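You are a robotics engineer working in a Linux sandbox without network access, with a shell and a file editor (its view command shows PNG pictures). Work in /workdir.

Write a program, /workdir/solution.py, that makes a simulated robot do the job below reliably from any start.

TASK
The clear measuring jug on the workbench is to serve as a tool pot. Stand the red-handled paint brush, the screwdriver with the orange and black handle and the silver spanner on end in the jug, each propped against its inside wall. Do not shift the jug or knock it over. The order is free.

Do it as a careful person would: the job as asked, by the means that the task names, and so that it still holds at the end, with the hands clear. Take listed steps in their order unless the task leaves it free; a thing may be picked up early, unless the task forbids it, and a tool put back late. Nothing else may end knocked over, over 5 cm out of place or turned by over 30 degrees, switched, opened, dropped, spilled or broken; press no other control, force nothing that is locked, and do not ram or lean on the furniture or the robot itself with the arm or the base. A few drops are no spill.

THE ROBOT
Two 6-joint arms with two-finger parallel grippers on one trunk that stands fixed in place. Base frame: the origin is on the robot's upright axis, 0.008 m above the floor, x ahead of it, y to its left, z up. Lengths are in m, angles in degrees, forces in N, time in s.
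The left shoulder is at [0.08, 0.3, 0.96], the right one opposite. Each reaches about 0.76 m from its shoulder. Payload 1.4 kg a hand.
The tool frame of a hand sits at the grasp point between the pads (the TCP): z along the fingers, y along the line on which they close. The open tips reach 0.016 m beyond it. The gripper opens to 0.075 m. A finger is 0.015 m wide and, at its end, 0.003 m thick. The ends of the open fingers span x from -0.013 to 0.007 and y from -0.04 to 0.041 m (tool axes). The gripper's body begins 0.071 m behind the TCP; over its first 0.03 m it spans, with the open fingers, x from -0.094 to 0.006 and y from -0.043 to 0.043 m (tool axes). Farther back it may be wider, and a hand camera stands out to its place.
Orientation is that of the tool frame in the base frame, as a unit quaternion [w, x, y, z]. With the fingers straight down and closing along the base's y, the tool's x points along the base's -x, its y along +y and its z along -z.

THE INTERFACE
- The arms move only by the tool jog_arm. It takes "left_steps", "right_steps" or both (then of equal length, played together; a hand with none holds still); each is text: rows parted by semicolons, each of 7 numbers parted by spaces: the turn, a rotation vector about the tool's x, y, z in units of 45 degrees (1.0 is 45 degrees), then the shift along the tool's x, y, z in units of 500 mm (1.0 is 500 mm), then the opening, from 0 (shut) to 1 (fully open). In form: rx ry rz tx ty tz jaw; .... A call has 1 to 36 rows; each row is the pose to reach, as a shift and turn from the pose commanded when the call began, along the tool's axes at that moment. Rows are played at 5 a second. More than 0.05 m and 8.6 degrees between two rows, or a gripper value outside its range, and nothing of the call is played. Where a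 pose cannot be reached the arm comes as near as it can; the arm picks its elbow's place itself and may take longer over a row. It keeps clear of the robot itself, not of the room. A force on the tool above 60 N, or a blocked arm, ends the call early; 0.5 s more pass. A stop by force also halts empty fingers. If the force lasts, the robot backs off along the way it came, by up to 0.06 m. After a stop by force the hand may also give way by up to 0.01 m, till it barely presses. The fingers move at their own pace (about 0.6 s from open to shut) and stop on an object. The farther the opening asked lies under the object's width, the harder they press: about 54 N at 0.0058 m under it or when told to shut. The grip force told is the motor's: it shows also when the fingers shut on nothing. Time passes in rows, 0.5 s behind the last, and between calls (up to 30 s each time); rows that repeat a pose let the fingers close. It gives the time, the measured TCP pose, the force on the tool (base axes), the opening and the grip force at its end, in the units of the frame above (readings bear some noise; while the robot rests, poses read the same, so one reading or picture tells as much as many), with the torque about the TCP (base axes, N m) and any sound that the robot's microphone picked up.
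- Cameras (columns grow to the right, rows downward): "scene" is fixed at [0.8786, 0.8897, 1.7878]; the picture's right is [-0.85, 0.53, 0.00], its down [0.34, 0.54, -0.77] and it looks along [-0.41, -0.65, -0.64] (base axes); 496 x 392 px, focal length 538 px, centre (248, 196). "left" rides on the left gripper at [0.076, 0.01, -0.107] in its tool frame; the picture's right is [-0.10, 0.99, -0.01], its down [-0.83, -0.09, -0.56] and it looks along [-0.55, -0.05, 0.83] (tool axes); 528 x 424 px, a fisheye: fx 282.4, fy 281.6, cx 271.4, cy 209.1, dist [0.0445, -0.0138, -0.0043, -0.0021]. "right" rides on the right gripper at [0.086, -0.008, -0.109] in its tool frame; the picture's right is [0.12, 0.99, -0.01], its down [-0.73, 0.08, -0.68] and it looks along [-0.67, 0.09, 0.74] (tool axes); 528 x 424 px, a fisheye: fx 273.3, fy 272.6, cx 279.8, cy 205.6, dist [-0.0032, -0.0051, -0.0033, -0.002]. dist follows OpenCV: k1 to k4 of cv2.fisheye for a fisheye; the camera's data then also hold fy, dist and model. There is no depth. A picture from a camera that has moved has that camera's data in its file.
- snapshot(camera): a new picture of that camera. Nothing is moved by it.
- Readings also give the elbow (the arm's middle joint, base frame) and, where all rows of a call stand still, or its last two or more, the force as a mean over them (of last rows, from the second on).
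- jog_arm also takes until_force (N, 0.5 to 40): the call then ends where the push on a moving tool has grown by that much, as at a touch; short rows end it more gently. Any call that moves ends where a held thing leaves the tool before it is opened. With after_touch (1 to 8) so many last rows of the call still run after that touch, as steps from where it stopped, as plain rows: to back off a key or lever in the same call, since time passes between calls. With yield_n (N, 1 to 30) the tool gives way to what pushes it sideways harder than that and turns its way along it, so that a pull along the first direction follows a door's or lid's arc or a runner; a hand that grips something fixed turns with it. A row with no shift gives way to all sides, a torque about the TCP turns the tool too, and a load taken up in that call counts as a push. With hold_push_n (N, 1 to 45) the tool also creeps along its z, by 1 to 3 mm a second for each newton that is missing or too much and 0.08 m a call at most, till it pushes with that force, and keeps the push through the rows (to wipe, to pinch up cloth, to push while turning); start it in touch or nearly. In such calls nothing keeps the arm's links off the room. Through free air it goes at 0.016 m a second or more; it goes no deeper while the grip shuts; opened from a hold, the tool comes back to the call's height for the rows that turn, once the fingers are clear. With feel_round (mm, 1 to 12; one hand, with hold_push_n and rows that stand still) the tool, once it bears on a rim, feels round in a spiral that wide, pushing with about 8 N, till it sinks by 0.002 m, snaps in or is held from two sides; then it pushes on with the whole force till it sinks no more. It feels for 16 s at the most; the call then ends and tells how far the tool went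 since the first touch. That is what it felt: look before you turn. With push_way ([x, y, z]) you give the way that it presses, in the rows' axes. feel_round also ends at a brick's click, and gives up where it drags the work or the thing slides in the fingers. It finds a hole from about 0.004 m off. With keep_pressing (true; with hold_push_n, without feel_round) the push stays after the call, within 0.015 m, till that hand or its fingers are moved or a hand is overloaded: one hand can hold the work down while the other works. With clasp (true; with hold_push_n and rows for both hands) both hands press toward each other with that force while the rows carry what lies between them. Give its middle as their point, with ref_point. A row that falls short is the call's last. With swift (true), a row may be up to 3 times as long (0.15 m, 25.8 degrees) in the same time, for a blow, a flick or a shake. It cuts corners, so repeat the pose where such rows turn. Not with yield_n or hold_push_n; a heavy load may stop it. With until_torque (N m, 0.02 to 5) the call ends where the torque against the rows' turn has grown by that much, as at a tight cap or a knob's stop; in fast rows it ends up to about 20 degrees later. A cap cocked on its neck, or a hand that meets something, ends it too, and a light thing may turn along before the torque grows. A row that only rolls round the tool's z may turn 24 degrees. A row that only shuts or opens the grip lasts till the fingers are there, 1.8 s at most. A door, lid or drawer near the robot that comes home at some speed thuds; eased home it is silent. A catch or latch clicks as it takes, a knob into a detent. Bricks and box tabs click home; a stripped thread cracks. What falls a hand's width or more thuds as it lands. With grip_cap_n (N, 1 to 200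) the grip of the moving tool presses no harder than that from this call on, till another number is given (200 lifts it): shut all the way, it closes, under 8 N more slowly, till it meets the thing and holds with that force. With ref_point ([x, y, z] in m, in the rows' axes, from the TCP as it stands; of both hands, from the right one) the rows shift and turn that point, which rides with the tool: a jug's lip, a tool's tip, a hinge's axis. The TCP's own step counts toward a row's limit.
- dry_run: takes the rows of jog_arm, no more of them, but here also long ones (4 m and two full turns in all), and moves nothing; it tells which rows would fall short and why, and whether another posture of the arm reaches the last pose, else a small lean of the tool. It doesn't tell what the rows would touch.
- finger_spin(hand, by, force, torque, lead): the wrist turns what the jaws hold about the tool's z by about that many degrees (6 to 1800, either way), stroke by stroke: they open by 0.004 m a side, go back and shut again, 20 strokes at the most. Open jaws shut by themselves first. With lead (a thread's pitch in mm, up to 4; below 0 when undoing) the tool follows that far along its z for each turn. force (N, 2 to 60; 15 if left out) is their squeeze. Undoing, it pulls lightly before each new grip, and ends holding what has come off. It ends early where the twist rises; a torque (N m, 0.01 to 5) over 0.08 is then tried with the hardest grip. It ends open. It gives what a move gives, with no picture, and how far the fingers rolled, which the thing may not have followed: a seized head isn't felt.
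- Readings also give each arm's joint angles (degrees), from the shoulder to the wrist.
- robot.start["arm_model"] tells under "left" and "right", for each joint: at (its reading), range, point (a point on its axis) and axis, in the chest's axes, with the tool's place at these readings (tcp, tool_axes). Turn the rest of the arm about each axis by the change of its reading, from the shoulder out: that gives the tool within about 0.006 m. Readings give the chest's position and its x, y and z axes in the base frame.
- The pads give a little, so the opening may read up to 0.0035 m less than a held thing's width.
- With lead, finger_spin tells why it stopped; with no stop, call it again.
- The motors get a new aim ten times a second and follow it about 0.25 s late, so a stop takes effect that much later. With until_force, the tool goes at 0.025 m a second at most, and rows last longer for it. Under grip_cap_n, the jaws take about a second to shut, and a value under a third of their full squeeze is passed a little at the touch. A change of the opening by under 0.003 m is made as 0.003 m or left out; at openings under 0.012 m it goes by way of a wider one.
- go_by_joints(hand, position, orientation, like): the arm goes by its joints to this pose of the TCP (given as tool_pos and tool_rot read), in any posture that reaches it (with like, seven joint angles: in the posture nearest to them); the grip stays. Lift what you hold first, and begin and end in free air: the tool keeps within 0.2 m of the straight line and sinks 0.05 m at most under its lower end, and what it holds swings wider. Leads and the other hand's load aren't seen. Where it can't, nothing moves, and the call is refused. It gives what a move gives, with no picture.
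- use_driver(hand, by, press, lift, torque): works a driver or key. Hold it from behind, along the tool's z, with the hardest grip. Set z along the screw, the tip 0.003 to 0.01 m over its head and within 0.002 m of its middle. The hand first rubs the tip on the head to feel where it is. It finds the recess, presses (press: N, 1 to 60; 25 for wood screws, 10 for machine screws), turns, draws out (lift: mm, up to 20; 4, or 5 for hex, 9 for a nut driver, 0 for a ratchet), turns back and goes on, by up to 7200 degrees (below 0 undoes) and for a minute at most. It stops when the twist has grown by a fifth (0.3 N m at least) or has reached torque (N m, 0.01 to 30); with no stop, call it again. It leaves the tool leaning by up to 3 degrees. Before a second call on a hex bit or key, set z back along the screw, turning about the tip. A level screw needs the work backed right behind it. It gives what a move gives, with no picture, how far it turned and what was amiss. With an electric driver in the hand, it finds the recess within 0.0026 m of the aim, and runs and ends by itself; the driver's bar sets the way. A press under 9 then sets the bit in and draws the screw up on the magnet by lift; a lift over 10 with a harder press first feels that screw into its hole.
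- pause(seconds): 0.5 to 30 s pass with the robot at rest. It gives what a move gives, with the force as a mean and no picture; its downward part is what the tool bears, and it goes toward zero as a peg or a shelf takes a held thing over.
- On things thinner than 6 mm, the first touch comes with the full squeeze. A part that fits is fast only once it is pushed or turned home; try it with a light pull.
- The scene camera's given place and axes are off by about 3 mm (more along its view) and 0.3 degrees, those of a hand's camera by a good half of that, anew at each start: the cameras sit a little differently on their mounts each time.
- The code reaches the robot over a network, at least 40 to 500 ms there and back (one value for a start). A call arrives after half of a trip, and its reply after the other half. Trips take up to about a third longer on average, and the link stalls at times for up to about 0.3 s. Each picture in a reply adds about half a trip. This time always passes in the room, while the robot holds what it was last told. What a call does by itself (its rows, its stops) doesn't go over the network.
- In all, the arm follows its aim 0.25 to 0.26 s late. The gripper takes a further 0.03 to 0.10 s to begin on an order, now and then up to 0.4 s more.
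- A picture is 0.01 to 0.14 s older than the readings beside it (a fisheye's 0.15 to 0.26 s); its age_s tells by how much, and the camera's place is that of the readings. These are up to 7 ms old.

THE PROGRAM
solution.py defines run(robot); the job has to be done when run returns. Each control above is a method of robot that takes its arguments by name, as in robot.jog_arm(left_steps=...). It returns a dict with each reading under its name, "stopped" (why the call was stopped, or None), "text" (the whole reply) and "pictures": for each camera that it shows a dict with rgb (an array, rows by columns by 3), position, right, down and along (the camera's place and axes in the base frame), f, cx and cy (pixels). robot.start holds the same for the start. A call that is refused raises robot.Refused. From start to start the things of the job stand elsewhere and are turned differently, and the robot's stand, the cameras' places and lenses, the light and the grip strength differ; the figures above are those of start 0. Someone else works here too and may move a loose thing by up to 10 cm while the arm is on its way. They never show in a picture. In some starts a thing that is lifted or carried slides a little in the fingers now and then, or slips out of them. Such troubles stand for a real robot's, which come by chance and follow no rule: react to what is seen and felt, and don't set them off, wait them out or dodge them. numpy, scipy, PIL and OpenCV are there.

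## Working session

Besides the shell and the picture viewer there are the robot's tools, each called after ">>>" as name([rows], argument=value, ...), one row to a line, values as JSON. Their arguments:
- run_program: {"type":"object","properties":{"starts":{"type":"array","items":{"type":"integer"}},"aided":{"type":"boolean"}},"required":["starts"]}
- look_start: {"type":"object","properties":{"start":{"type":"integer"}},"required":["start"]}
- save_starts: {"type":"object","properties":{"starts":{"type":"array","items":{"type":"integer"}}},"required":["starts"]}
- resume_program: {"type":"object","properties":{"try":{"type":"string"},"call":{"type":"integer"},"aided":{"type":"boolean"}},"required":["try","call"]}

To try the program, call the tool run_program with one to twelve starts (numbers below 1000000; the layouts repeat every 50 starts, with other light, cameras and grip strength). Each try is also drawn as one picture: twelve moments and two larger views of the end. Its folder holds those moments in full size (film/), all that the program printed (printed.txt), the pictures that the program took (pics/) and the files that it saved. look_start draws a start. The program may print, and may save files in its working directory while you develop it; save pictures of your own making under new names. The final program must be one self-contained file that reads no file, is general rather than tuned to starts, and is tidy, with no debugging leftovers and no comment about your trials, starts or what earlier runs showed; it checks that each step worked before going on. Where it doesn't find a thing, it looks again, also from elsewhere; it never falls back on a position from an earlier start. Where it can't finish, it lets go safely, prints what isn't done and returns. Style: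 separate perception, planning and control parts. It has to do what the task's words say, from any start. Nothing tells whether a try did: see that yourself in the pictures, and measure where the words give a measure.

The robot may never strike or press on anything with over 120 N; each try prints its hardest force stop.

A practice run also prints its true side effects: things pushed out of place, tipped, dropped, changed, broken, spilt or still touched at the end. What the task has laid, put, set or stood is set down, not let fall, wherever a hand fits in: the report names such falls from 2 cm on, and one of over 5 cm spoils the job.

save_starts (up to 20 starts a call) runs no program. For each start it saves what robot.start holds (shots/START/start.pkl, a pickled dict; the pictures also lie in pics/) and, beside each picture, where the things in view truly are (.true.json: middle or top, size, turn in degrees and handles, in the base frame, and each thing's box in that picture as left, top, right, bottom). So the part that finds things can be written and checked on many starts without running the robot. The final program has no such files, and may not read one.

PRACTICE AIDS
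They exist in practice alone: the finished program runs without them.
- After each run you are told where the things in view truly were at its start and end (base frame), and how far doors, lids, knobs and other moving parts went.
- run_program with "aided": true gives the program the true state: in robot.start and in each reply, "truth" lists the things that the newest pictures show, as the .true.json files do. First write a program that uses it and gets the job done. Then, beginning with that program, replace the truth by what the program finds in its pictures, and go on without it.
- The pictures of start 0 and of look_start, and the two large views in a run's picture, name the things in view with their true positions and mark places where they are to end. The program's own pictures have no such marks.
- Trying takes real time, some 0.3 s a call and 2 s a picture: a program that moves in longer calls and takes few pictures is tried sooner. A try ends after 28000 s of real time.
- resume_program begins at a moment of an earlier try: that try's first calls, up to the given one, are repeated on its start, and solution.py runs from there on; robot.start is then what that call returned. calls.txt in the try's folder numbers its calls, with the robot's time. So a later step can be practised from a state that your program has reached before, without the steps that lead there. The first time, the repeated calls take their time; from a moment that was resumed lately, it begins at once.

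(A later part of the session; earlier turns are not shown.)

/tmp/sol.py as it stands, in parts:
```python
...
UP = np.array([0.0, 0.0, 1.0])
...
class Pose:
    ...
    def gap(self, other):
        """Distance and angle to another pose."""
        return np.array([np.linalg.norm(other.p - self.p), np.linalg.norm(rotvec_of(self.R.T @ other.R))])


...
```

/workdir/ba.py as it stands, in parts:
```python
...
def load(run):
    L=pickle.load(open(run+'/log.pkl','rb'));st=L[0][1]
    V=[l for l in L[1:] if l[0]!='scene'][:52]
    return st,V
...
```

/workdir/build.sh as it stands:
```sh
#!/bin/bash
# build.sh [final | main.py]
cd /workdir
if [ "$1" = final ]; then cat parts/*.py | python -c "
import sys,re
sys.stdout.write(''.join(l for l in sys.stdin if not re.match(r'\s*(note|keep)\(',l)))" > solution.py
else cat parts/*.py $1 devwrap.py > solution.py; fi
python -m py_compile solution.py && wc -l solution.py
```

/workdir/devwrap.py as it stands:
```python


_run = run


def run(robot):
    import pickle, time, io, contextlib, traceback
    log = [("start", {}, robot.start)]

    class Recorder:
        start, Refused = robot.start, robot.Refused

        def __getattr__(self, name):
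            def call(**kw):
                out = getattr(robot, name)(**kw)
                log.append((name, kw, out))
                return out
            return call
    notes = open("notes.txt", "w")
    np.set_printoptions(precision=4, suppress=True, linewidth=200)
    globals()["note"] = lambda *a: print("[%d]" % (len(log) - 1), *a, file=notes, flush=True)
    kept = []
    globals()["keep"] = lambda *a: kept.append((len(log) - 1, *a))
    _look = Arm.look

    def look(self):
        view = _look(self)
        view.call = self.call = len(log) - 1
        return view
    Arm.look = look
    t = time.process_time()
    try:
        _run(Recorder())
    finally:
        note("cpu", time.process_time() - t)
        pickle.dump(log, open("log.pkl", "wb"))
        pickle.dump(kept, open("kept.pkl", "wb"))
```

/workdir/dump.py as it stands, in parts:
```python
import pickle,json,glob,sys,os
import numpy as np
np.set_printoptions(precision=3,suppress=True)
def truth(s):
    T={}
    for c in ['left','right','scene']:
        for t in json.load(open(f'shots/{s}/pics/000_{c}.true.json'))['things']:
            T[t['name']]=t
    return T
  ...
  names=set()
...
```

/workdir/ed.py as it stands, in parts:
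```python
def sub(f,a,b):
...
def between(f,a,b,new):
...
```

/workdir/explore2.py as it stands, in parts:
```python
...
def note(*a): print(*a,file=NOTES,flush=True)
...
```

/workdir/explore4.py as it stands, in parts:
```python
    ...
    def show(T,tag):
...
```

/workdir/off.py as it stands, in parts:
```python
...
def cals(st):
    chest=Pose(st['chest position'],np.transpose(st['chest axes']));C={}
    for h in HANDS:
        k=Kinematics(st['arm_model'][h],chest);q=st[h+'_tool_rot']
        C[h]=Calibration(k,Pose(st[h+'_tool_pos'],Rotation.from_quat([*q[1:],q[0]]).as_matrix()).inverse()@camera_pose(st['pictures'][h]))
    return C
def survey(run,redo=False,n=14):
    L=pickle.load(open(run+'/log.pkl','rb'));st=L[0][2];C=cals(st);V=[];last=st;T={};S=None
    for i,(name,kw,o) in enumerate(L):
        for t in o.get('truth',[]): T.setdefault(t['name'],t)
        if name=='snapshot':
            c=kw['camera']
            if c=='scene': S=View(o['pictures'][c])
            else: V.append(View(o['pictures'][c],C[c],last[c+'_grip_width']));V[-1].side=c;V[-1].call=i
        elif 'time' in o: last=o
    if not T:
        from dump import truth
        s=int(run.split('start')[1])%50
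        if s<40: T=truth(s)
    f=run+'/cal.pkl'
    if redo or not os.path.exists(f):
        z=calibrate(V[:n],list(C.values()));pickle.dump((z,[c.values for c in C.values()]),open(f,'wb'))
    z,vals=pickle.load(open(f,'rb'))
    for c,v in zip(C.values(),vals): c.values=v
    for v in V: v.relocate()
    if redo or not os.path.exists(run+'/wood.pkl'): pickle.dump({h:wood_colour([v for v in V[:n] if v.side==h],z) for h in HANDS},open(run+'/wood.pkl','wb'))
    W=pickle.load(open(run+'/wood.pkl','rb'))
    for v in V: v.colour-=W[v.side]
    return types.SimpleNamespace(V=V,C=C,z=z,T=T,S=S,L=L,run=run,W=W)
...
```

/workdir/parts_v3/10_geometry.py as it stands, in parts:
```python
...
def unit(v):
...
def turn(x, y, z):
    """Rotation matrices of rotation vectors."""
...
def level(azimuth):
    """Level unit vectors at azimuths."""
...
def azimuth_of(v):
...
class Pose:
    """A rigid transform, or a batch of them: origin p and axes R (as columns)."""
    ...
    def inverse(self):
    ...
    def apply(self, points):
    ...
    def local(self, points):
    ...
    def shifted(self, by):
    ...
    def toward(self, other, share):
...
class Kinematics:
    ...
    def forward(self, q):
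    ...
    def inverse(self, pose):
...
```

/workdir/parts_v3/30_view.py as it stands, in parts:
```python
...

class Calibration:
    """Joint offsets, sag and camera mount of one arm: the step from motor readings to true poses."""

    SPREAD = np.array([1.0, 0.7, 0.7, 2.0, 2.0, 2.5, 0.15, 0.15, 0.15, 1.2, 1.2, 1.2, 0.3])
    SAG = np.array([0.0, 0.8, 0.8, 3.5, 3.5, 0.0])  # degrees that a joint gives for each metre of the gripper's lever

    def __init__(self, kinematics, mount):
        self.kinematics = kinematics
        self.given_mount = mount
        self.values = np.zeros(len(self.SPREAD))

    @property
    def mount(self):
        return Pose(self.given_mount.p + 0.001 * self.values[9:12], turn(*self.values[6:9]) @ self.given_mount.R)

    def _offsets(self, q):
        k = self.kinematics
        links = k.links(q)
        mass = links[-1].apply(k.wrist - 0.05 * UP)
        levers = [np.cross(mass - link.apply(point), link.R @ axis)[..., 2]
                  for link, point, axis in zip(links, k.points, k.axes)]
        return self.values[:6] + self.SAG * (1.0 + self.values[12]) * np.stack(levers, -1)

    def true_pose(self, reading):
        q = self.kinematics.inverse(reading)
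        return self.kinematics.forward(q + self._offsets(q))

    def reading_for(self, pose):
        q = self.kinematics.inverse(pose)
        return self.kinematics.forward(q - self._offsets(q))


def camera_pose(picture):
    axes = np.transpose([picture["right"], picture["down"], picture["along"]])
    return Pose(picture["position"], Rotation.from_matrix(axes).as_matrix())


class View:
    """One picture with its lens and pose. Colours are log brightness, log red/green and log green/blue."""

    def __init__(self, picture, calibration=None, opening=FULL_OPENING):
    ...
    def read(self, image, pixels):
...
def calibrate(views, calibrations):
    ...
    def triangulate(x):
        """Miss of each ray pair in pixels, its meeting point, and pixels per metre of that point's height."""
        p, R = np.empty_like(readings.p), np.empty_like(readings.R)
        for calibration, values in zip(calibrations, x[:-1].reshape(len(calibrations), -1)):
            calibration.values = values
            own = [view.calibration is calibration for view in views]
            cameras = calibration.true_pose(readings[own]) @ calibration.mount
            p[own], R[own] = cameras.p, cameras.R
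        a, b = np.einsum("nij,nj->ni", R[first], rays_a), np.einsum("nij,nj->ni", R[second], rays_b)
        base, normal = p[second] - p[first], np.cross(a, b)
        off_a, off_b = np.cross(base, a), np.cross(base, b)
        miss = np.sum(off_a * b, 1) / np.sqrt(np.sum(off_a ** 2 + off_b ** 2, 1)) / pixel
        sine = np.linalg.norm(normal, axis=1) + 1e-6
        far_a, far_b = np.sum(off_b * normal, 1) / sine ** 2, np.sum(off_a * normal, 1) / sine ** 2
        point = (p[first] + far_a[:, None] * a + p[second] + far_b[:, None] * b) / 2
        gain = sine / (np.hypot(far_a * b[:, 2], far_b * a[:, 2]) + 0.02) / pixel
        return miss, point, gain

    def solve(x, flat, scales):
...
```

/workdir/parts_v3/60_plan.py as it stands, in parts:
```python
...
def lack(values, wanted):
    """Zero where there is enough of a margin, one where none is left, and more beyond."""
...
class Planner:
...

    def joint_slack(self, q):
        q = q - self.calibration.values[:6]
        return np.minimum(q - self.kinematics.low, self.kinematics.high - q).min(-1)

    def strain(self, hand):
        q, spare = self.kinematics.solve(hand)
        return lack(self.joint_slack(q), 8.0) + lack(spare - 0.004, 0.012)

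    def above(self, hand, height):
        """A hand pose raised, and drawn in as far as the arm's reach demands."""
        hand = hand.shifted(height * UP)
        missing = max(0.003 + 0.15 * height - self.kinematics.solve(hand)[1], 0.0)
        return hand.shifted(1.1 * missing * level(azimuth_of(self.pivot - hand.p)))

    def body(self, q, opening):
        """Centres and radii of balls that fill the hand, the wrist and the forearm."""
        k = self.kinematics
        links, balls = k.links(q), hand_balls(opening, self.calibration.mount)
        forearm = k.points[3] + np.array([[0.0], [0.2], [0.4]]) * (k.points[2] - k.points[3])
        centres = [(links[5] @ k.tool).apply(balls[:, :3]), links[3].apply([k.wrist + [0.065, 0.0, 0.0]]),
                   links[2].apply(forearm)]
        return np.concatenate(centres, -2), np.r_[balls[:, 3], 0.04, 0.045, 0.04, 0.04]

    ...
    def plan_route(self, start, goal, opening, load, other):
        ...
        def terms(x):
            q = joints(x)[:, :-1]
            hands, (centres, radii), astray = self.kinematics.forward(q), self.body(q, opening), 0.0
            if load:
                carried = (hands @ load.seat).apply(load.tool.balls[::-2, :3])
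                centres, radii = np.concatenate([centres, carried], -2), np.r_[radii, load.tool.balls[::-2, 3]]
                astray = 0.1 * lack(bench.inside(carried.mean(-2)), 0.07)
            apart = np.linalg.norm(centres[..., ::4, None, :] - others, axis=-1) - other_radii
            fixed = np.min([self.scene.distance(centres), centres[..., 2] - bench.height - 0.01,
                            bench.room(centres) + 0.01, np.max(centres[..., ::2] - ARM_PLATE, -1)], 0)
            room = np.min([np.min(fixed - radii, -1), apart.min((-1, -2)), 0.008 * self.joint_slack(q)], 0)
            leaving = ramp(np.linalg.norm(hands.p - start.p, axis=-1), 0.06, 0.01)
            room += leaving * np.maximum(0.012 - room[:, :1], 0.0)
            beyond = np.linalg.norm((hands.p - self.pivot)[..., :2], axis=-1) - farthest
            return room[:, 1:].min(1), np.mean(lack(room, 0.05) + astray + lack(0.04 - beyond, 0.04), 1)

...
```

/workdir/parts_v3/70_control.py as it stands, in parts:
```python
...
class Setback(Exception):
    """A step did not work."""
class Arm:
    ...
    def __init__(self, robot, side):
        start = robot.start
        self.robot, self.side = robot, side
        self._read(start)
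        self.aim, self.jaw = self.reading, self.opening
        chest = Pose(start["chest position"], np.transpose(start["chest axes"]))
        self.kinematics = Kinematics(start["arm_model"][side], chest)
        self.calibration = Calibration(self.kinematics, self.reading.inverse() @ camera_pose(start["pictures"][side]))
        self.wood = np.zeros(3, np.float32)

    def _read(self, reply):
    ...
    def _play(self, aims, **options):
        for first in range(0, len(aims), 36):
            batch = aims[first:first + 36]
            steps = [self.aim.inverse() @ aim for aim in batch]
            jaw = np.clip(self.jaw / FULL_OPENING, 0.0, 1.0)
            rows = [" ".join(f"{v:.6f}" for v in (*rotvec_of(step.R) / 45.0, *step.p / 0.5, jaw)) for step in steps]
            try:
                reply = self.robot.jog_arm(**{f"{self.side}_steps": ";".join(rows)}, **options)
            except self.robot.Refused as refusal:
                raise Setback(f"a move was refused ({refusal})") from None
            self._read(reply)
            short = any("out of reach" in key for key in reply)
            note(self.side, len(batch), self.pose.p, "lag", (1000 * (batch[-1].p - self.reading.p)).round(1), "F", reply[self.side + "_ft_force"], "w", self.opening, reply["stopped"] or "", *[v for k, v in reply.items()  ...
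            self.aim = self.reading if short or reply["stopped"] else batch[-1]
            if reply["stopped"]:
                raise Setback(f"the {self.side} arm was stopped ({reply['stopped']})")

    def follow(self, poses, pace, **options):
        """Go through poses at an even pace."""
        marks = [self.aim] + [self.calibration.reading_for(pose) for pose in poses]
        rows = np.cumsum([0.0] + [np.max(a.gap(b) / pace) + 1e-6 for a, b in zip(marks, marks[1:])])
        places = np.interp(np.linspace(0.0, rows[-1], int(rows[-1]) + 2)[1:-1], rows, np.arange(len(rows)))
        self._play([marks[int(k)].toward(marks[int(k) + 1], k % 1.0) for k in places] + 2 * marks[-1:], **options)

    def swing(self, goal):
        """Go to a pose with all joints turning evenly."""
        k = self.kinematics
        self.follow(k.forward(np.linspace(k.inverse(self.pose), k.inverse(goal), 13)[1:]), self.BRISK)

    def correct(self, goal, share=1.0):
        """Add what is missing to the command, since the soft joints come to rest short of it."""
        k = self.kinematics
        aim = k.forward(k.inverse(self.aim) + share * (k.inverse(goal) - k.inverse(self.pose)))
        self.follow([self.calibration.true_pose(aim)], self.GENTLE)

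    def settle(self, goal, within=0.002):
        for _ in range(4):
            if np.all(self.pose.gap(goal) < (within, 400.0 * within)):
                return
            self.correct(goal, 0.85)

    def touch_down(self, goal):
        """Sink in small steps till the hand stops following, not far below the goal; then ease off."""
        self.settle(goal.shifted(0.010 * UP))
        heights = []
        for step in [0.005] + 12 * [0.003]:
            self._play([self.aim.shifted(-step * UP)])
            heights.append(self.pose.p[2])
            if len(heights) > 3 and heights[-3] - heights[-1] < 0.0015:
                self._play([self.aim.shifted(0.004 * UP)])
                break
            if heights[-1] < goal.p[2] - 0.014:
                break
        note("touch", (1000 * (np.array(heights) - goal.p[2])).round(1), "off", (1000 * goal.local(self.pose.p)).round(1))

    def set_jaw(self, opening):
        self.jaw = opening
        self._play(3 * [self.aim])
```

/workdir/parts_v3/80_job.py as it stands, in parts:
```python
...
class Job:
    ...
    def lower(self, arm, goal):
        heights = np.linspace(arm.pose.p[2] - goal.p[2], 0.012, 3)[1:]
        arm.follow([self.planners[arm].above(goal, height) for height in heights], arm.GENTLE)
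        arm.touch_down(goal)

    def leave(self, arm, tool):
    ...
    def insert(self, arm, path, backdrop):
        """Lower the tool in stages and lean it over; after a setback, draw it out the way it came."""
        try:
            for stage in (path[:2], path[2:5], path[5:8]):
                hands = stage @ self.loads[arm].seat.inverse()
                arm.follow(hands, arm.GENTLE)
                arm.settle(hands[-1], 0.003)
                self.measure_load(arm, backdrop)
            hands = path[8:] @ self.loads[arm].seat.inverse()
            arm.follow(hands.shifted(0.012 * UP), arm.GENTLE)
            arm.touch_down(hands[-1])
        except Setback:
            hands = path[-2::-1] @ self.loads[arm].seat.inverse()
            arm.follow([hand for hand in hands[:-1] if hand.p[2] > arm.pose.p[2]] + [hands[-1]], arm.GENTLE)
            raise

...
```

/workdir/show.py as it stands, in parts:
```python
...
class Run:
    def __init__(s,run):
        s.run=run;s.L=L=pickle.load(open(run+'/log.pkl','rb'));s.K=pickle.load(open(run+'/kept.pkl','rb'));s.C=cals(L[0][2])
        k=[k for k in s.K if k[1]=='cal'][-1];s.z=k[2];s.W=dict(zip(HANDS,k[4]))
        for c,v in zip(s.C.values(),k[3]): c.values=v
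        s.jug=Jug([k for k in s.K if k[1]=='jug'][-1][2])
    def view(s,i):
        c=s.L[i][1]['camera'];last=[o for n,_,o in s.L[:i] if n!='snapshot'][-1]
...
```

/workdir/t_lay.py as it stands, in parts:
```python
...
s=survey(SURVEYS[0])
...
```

```bash
cd /workdir && cat ed.py && python - <<'E'
from ed import *
between('parts/30_view.py','class Calibration:','def camera_pose','''class Calibration:
    """Joint offsets, sag and camera mount of one arm: the step from motor readings to true poses."""

    # How far each value may be off: six joints, the camera's turn and place, the sag, and the hand's place at rest.
    SPREAD = np.array([1.0, 0.7, 0.7, 2.5, 2.0, 2.5, 0.15, 0.15, 0.15, 1.2, 1.2, 1.2, 0.3, 2.0, 2.0, 2.0])
    SAG = np.array([0.0, 0.8, 0.8, 3.5, 3.5, 0.0])  # degrees that a joint gives for each metre of the gripper's lever

    def __init__(self, kinematics, rest, mount):
        self.kinematics, self.rest, self.given_mount = kinematics, rest, mount
        self.adopt(np.zeros(len(self.SPREAD)))

    def adopt(self, values):
        self.values = values
        self.mount = Pose(self.given_mount.p + 0.001 * values[9:12], turn(*values[6:9]) @ self.given_mount.R)
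        self.shift = self.rest.p + 0.001 * values[13:] - self._bent(self.rest).p

    def _offsets(self, q):
        k = self.kinematics
        links = k.links(q)
        mass = links[-1].apply(k.wrist - 0.05 * UP)
        levers = [np.cross(mass - link.apply(point), link.R @ axis)[..., 2]
                  for link, point, axis in zip(links, k.points, k.axes)]
        return self.values[:6] + self.SAG * (1.0 + self.values[12]) * np.stack(levers, -1)

    def _bent(self, reading):
        q = self.kinematics.inverse(reading)
        return self.kinematics.forward(q + self._offsets(q))

    def true_pose(self, reading):
        return self._bent(reading).shifted(self.shift)

    def reading_for(self, pose):
        q = self.kinematics.inverse(pose.shifted(-self.shift))
        return self.kinematics.forward(q - self._offsets(q - self.values[:6]))

    def margins(self, pose):
        """How far the joints are from their ends and the arm from full stretch, both truly and as the motors read."""
        k = self.kinematics
        (q, spare), (bent, read_spare) = k.solve(pose), k.solve(pose.shifted(-self.shift))
        both = np.array([q, bent - self.values[:6]])
        return np.minimum(both - k.low, k.high - both).min((0, -1)), np.minimum(spare, read_spare)

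    def attainable(self, pose):
        """A hand pose, leaned outward about its grasp point and drawn in as far as the arm's range demands."""
        outward, leans = pose.p - self.kinematics.points[1], np.arange(0.0, 12.0, 0.1)
        poses = Pose(pose.p, turn(*np.outer(level(azimuth_of(outward) - 90.0), leans)) @ pose.R)
        slack, spare = self.margins(poses)
        best = np.argmax(np.minimum(np.minimum(slack, 1000.0 * spare), 2.0) - 0.5 * leans)
        return poses[best].shifted(min(spare[best] - 0.002, 0.0) * unit(outward))


''')
sub('parts/30_view.py','            calibration.values = values\n','            calibration.adopt(values)\n')
between('parts/60_plan.py','    def joint_slack','    def body','''    def strain(self, hand):
        slack, spare = self.calibration.margins(hand)
        return lack(slack, 8.0) + lack(spare - 0.002, 0.012)

    def above(self, hand, height):
        """A hand pose raised, and drawn in as far as the arm's reach demands."""
        hand = hand.shifted(height * UP)
        missing = max(0.003 + 0.15 * height - self.calibration.margins(hand)[1], 0.0)
        return self.calibration.attainable(hand.shifted(1.1 * missing * level(azimuth_of(self.pivot - hand.p))))

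''')
sub('parts/60_plan.py','''            room = np.min([np.min(fixed - radii, -1), apart.min((-1, -2)), 0.008 * self.joint_slack(q)], 0)
''','''            slack, spare = self.calibration.margins(hands)
            room = np.min([np.min(fixed - radii, -1), apart.min((-1, -2)), 0.008 * slack, 8.0 * spare], 0)
''')
sub('parts/70_control.py','''        self.calibration = Calibration(self.kinematics, self.reading.inverse() @ camera_pose(start["pictures"][side]))
''','''        mount = self.reading.inverse() @ camera_pose(start["pictures"][side])
        self.calibration = Calibration(self.kinematics, self.reading, mount)
''')
between('parts/70_control.py','            short = any(','    def swing','''            note(self.side, len(batch), self.pose.p, "lag", (1000 * (batch[-1].p - self.reading.p)).round(1), "F", reply[self.side + "_ft_force"], "w", self.opening, reply["stopped"] or "", *[v for k, v in reply.items() if "reach" in k or "sound" in k])
            self.aim = batch[-1]
            if reply["stopped"] or any("out of reach" in key for key in reply):
                self._stay(reply)
                raise Setback(f"the {self.side} arm was stopped ({reply['stopped'] or 'out of reach'})")

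    def _stay(self, reply):
        """Make the present pose the commanded one, after a move that ended early."""
        self.aim = self.reading
        with suppress(self.robot.Refused):
            self._read(self.robot.go_by_joints(
                hand=self.side, position=reply[f"{self.side}_tool_pos"], orientation=reply[f"{self.side}_tool_rot"],
                like=reply[f"{self.side}_joint angles"]))

    def follow(self, poses, pace, **options):
        """Go through poses at an even pace."""
        marks = [self.aim] + [self.calibration.reading_for(self.calibration.attainable(pose)) for pose in poses]
        rows = np.cumsum([0.0] + [np.max(a.gap(b) / pace) + 1e-6 for a, b in zip(marks, marks[1:])])
        places = np.interp(np.linspace(0.0, rows[-1], int(rows[-1]) + 2)[1:-1], rows, np.arange(len(rows)))
        self._play([marks[int(k)].toward(marks[int(k) + 1], k % 1.0) for k in places] + 2 * marks[-1:], **options)

''')
between('parts/70_control.py','    def correct','    def set_jaw','''    def settle(self, goal, within=0.002):
        """Add what is missing to the command, since the soft joints come to rest short of it."""
        for _ in range(4):
            if np.all(self.pose.gap(goal) < (within, 400.0 * within)):
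                return
            aim, pose = self.calibration.true_pose(self.aim), self.pose
            self.follow([aim.toward(Pose(aim.p + goal.p - pose.p, goal.R @ pose.R.T @ aim.R), 0.85)], self.GENTLE)

    def touch_down(self, goal, lead=-np.inf):
        """Sink in small steps till the hand stops following and the command lies at least lead below it."""
        self.settle(goal.shifted(0.010 * UP))
        heights = []
        for step in [0.005] + 14 * [0.003]:
            self._play([self.aim.shifted(-step * UP)])
            heights.append(self.pose.p[2])
            if len(heights) > 3 and heights[-3] - heights[-1] < 0.0015 and self.reading.p[2] - self.aim.p[2] > lead:
                self._play([self.aim.shifted(0.003 * UP)])
                break
            if heights[-1] < goal.p[2] - 0.014:
                break
        note("touch", (1000 * (np.array(heights) - goal.p[2])).round(1), "off", (1000 * goal.local(self.pose.p)).round(1))

''')
sub('parts/80_job.py','        arm.touch_down(goal)\n','        arm.touch_down(goal, -0.003 if arm in self.loads else 0.008)\n')
sub('parts/80_job.py','arm.touch_down(hands[-1])','arm.touch_down(hands[-1], -0.005)')
sub('parts/70_control.py','goal, lead=-np.inf)','goal, lead)')
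sub('off.py',"C[h]=Calibration(k,Pose(st[h+'_tool_pos'],Rotation.from_quat([*q[1:],q[0]]).as_matrix()).inverse()@camera_pose(st['pictures'][h]))","rest=Pose(st[h+'_tool_pos'],Rotation.from_quat([*q[1:],q[0]]).as_matrix());C[h]=Calibration(k,rest,rest.inverse()@camera_pose(st['pictures'][h]))")
sub('show.py',"for c,v in zip(s.C.values(),k[3]): c.values=v","""for c,v in zip(s.C.values(),k[3]):
            c.adopt(np.r_[v,0,0,0][:16])
            if len(v)==13: c.shift=np.zeros(3)""")
sub('off.py',"for c,v in zip(C.values(),vals): c.values=v","""for c,v in zip(C.values(),vals):
        c.adopt(np.r_[v,0,0,0][:16])
        if len(v)==13: c.shift=np.zeros(3)""")
E
cat t_lay.py; python - <<'E'
from off import *
L=pickle.load(open('runs/012_start19/log.pkl','rb'));C=cals(L[0][2]);c=C['left'];k=c.kinematics
c.adopt(pickle.load(open('runs/012_start19/models.pkl','rb'))['B'][1][0]);print(c.shift)
rng=np.random.default_rng(0);E=[]
for _ in range(200):
    q=rng.uniform([-50,0,30,-20,40,-100],[50,60,110,80,140,100]);p=k.forward(q)
    E.append([*k.forward(k.inverse(p)).gap(p),*c.reading_for(c.true_pose(p)).gap(p)])
print(np.max(E,0)*[1000,1,1000,1])
p=k.forward(np.array([-12,68,16,89,84,40.]));t=time.time();a=c.attainable(p);print(time.time()-t,a.gap(p),c.margins(a))
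p=k.forward(np.array([24,68,15,10,84,5.])).shifted([.01,0,0]);a=c.attainable(p);print(a.gap(p),c.margins(a))
E
```

```text
def sub(f,a,b):
    f='/workdir/parts/'+f if '/' not in f else f
    s=open(f).read();assert s.count(a)==1,(f,a,s.count(a));open(f,'w').write(s.replace(a,b))
def between(f,a,b,new):
    f='/workdir/parts/'+f if '/' not in f else f
    s=open(f).read();assert s.count(a)==1,(f,a,s.count(a));i=s.index(a);j=s.index(b,i+1) if b else len(s);open(f,'w').write(s[:i]+new+s[j:])
# planner over all known layouts, from truth, with and without displaced tools
from t_plan import *
from dump import truth
from multiprocessing import Pool
s=survey(SURVEYS[0])
for c in s.C.values(): c.values=c.values*0
class FB:
    def __init__(s,z,x0): s.height=z;s.x0=x0
    def inside(s,p): return p[...,0]-s.x0
    def room(s,p): return np.ones(p.shape[:-1])
def one(a):
    n,move=a;T=truth(n);j=T['measuring jug'];z=j['foot_top_z'][0];rng=np.random.default_rng(n+move*100)
    jug=Jug([*(np.array(j['centre'])-.014*level(j['yaw']))[:2],z],j['yaw']);ly={}
    for t in TOOLS:
        if NAME[t.name] not in T: continue
        e=T[NAME[t.name]];ly[t]=t.lying(*e['centre'][:2],e['yaw'],z)
    sc=Scene(FB(z,min(p.apply(t.balls[:,:3])[:,0].min() for t,p in ly.items())-.03),jug,ly);res=[]
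    for tool in list(ly):
        if move:
            while True:
                p=sc.lying[tool].shifted(.08*level(rng.uniform(0,360)));P=p.apply(tool.balls[:,:3])
                if sc.distance(P,tool).min()>.03 and sc.bench.inside(P).min()>0: sc.lying[tool]=p;break
        pls=[Planner(s.C[h],sc) for h in HANDS];out=[];p0=sc.lying[tool]
        for k in range(5):
            pls.sort(key=lambda pl:np.linalg.norm(pl.pivot-sc.lying[tool].p));cs=[]
            for f,pl in [(f,pl) for f in (Planner.plan_take,Planner.plan_shift,Planner.plan_rake) for pl in pls]:
                c,p=f(pl,tool);cs.append(c)
                if c<pl.WORKABLE: out.append('%s%s%s %.2f'%(type(p).__name__,'1' if isinstance(p,Rake) and abs(p.grip.R[2,1])>.05 else '','' if pl is pls[0] else '*',c));break
            else: out.append('FAIL %s'%np.round(cs,1));break
            if isinstance(p,Take): break
            sc.lying[tool]=p.goal if isinstance(p,Shift) else sc.lying[tool].shifted(p.pull*(1-.008/np.linalg.norm(p.pull)))
        del sc.lying[tool]
        c2,path=pl.plan_stand(Load(tool,(p.grip if isinstance(p,Take) else grip_pose(tool,tool.hold,12,0)).inverse()));sc.standing[tool]=path[-1]
        if (not move and(any('Rake' in o for o in out) or c>.3)) or 'FAIL' in out[-1] or c2>.4 or len(out)>3: res.append('%d/%d %s %s yaw %d %s stand %.2f'%(n,move,tool.name,p0.p[:2],azimuth_of(p0.R[:,0]),out,c2))
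    return res
if __name__=='__main__':
    for r in Pool(8).map(one,[(n,m) for m in (0,1) for n in range(40)]):
        for l in r: print(l)Traceback (most recent call last):
  File "<stdin>", line 122, in <module>
  File "/workdir/ed.py", line 3, in sub
    s=open(f).read();assert s.count(a)==1,(f,a,s.count(a));open(f,'w').write(s.replace(a,b))
      ~~~~^^^
FileNotFoundError: [Errno 2] No such file or directory: '/workdir/parts/off.py'
Traceback (most recent call last):
  File "<stdin>", line 2, in <module>
  File "/workdir/off.py", line 16, in cals
    C[h]=Calibration(k,Pose(st[h+'_tool_pos'],Rotation.from_quat([*q[1:],q[0]]).as_matrix()).inverse()@camera_pose(st['pictures'][h]))
         ~~~~~~~~~~~^^^^^^^^^^^^^^^^^^^^^^^^^^^^^^^^^^^^^^^^^^^^^^^^^^^^^^^^^^^^^^^^^^^^^^^^^^^^^^^^^^^^^^^^^^^^^^^^^^^^^^^^^^^^^^^^^^
TypeError: Calibration.__init__() missing 1 required positional argument: 'mount'
```

```bash
cd /workdir && python - <<'E'
from ed import *
sub('./off.py',"C[h]=Calibration(k,Pose(st[h+'_tool_pos'],Rotation.from_quat([*q[1:],q[0]]).as_matrix()).inverse()@camera_pose(st['pictures'][h]))","rest=Pose(st[h+'_tool_pos'],Rotation.from_quat([*q[1:],q[0]]).as_matrix());C[h]=Calibration(k,rest,rest.inverse()@camera_pose(st['pictures'][h]))")
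sub('./show.py',"for c,v in zip(s.C.values(),k[3]): c.values=v","""for c,v in zip(s.C.values(),k[3]):
            c.adopt(np.r_[v,0,0,0][:16])
            if len(v)==13: c.shift=np.zeros(3)""")
sub('./off.py',"for c,v in zip(C.values(),vals): c.values=v","""for c,v in zip(C.values(),vals):
        c.adopt(np.r_[v,0,0,0][:16])
        if len(v)==13: c.shift=np.zeros(3)""")
sub('./t_lay.py',"for c in s.C.values(): c.values=c.values*0","for c in s.C.values(): c.adopt(np.eye(16)[3]*float(sys.argv[1]))")
sub('./t_lay.py',"Pool(8).map(one,[(n,m) for m in (0,1) for","Pool(2).map(one,[(n,m) for m in eval(sys.argv[2]) for")
E
python - <<'E'
from off import *
L=pickle.load(open('runs/012_start19/log.pkl','rb'));C=cals(L[0][2]);c=C['left'];k=c.kinematics
c.adopt(pickle.load(open('runs/012_start19/models.pkl','rb'))['B'][1][0]);print(c.shift)
rng=np.random.default_rng(0);E=[]
for _ in range(200):
    q=rng.uniform([-50,0,30,-20,40,-100],[50,60,110,80,140,100]);p=k.forward(q)
    E.append([*k.forward(k.inverse(p)).gap(p),*c.reading_for(c.true_pose(p)).gap(p)])
print(np.max(E,0)*[1000,1,1000,1])
p=k.forward(np.array([-12,68,16,89,84,40.]));t=time.time();a=c.attainable(p);print(time.time()-t,a.gap(p),c.margins(a))
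p=k.forward(np.array([24,68,15,10,84,5.])).shifted([.01,0,0]);a=c.attainable(p);print(a.gap(p),c.margins(a))
E
export OMP_NUM_THREADS=1 OPENBLAS_NUM_THREADS=1; time python t_lay.py -4 '[0]' | grep -E 'FAIL|stand (0.[5-9]|[1-9])'
```

```text
[ 0.017  0.001 -0.001]
[0.067 0.012 0.138 0.025]
0.0007102489471435547 [0.  0.5] (np.float64(3.475282629887559), np.float64(0.002038180302789794))
[0.  4.8] (np.float64(21.849256115724586), np.float64(0.0020025000260180947))
real	0m38.693s
user	1m5.548s
sys	0m2.904s
```

```bash
cd /workdir && export OMP_NUM_THREADS=1 OPENBLAS_NUM_THREADS=1; for o in 5 -6; do echo off $o; python t_lay.py $o '[0,1]' | grep -E 'FAIL|stand (0.[5-9]|[1-9])'; done; ./build.sh
```

```text
off 5
3/1 paint brush [ 0.734 -0.28 ] yaw 92 ['FAIL [ 38.9 772.8  15.9 152.3   2.3 190.7]'] stand 0.00
off -6
3/1 paint brush [ 0.734 -0.28 ] yaw 92 ['FAIL [ 54.9 840.7  26.6 244.7   4.1 254.9]'] stand 0.00
21/1 paint brush [ 0.7  -0.25] yaw -82 ['FAIL [ 29.1  96.3  13.   65.8   1.5 153.7]'] stand 0.00
21/1 spanner [0.677 0.207] yaw -78 ['FAIL [ 21.5 527.8  11.8 169.    1.2  55.7]'] stand 0.28
22/1 paint brush [ 0.623 -0.069] yaw 91 ['FAIL [  4.4 126.7   1.8  17.4   2.1   4.4]'] stand 0.00
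26/1 paint brush [ 0.683 -0.152] yaw 86 ['FAIL [ 14.8 325.7   6.6 108.8   1.2  11.5]'] stand 0.00
1674 solution.py
```

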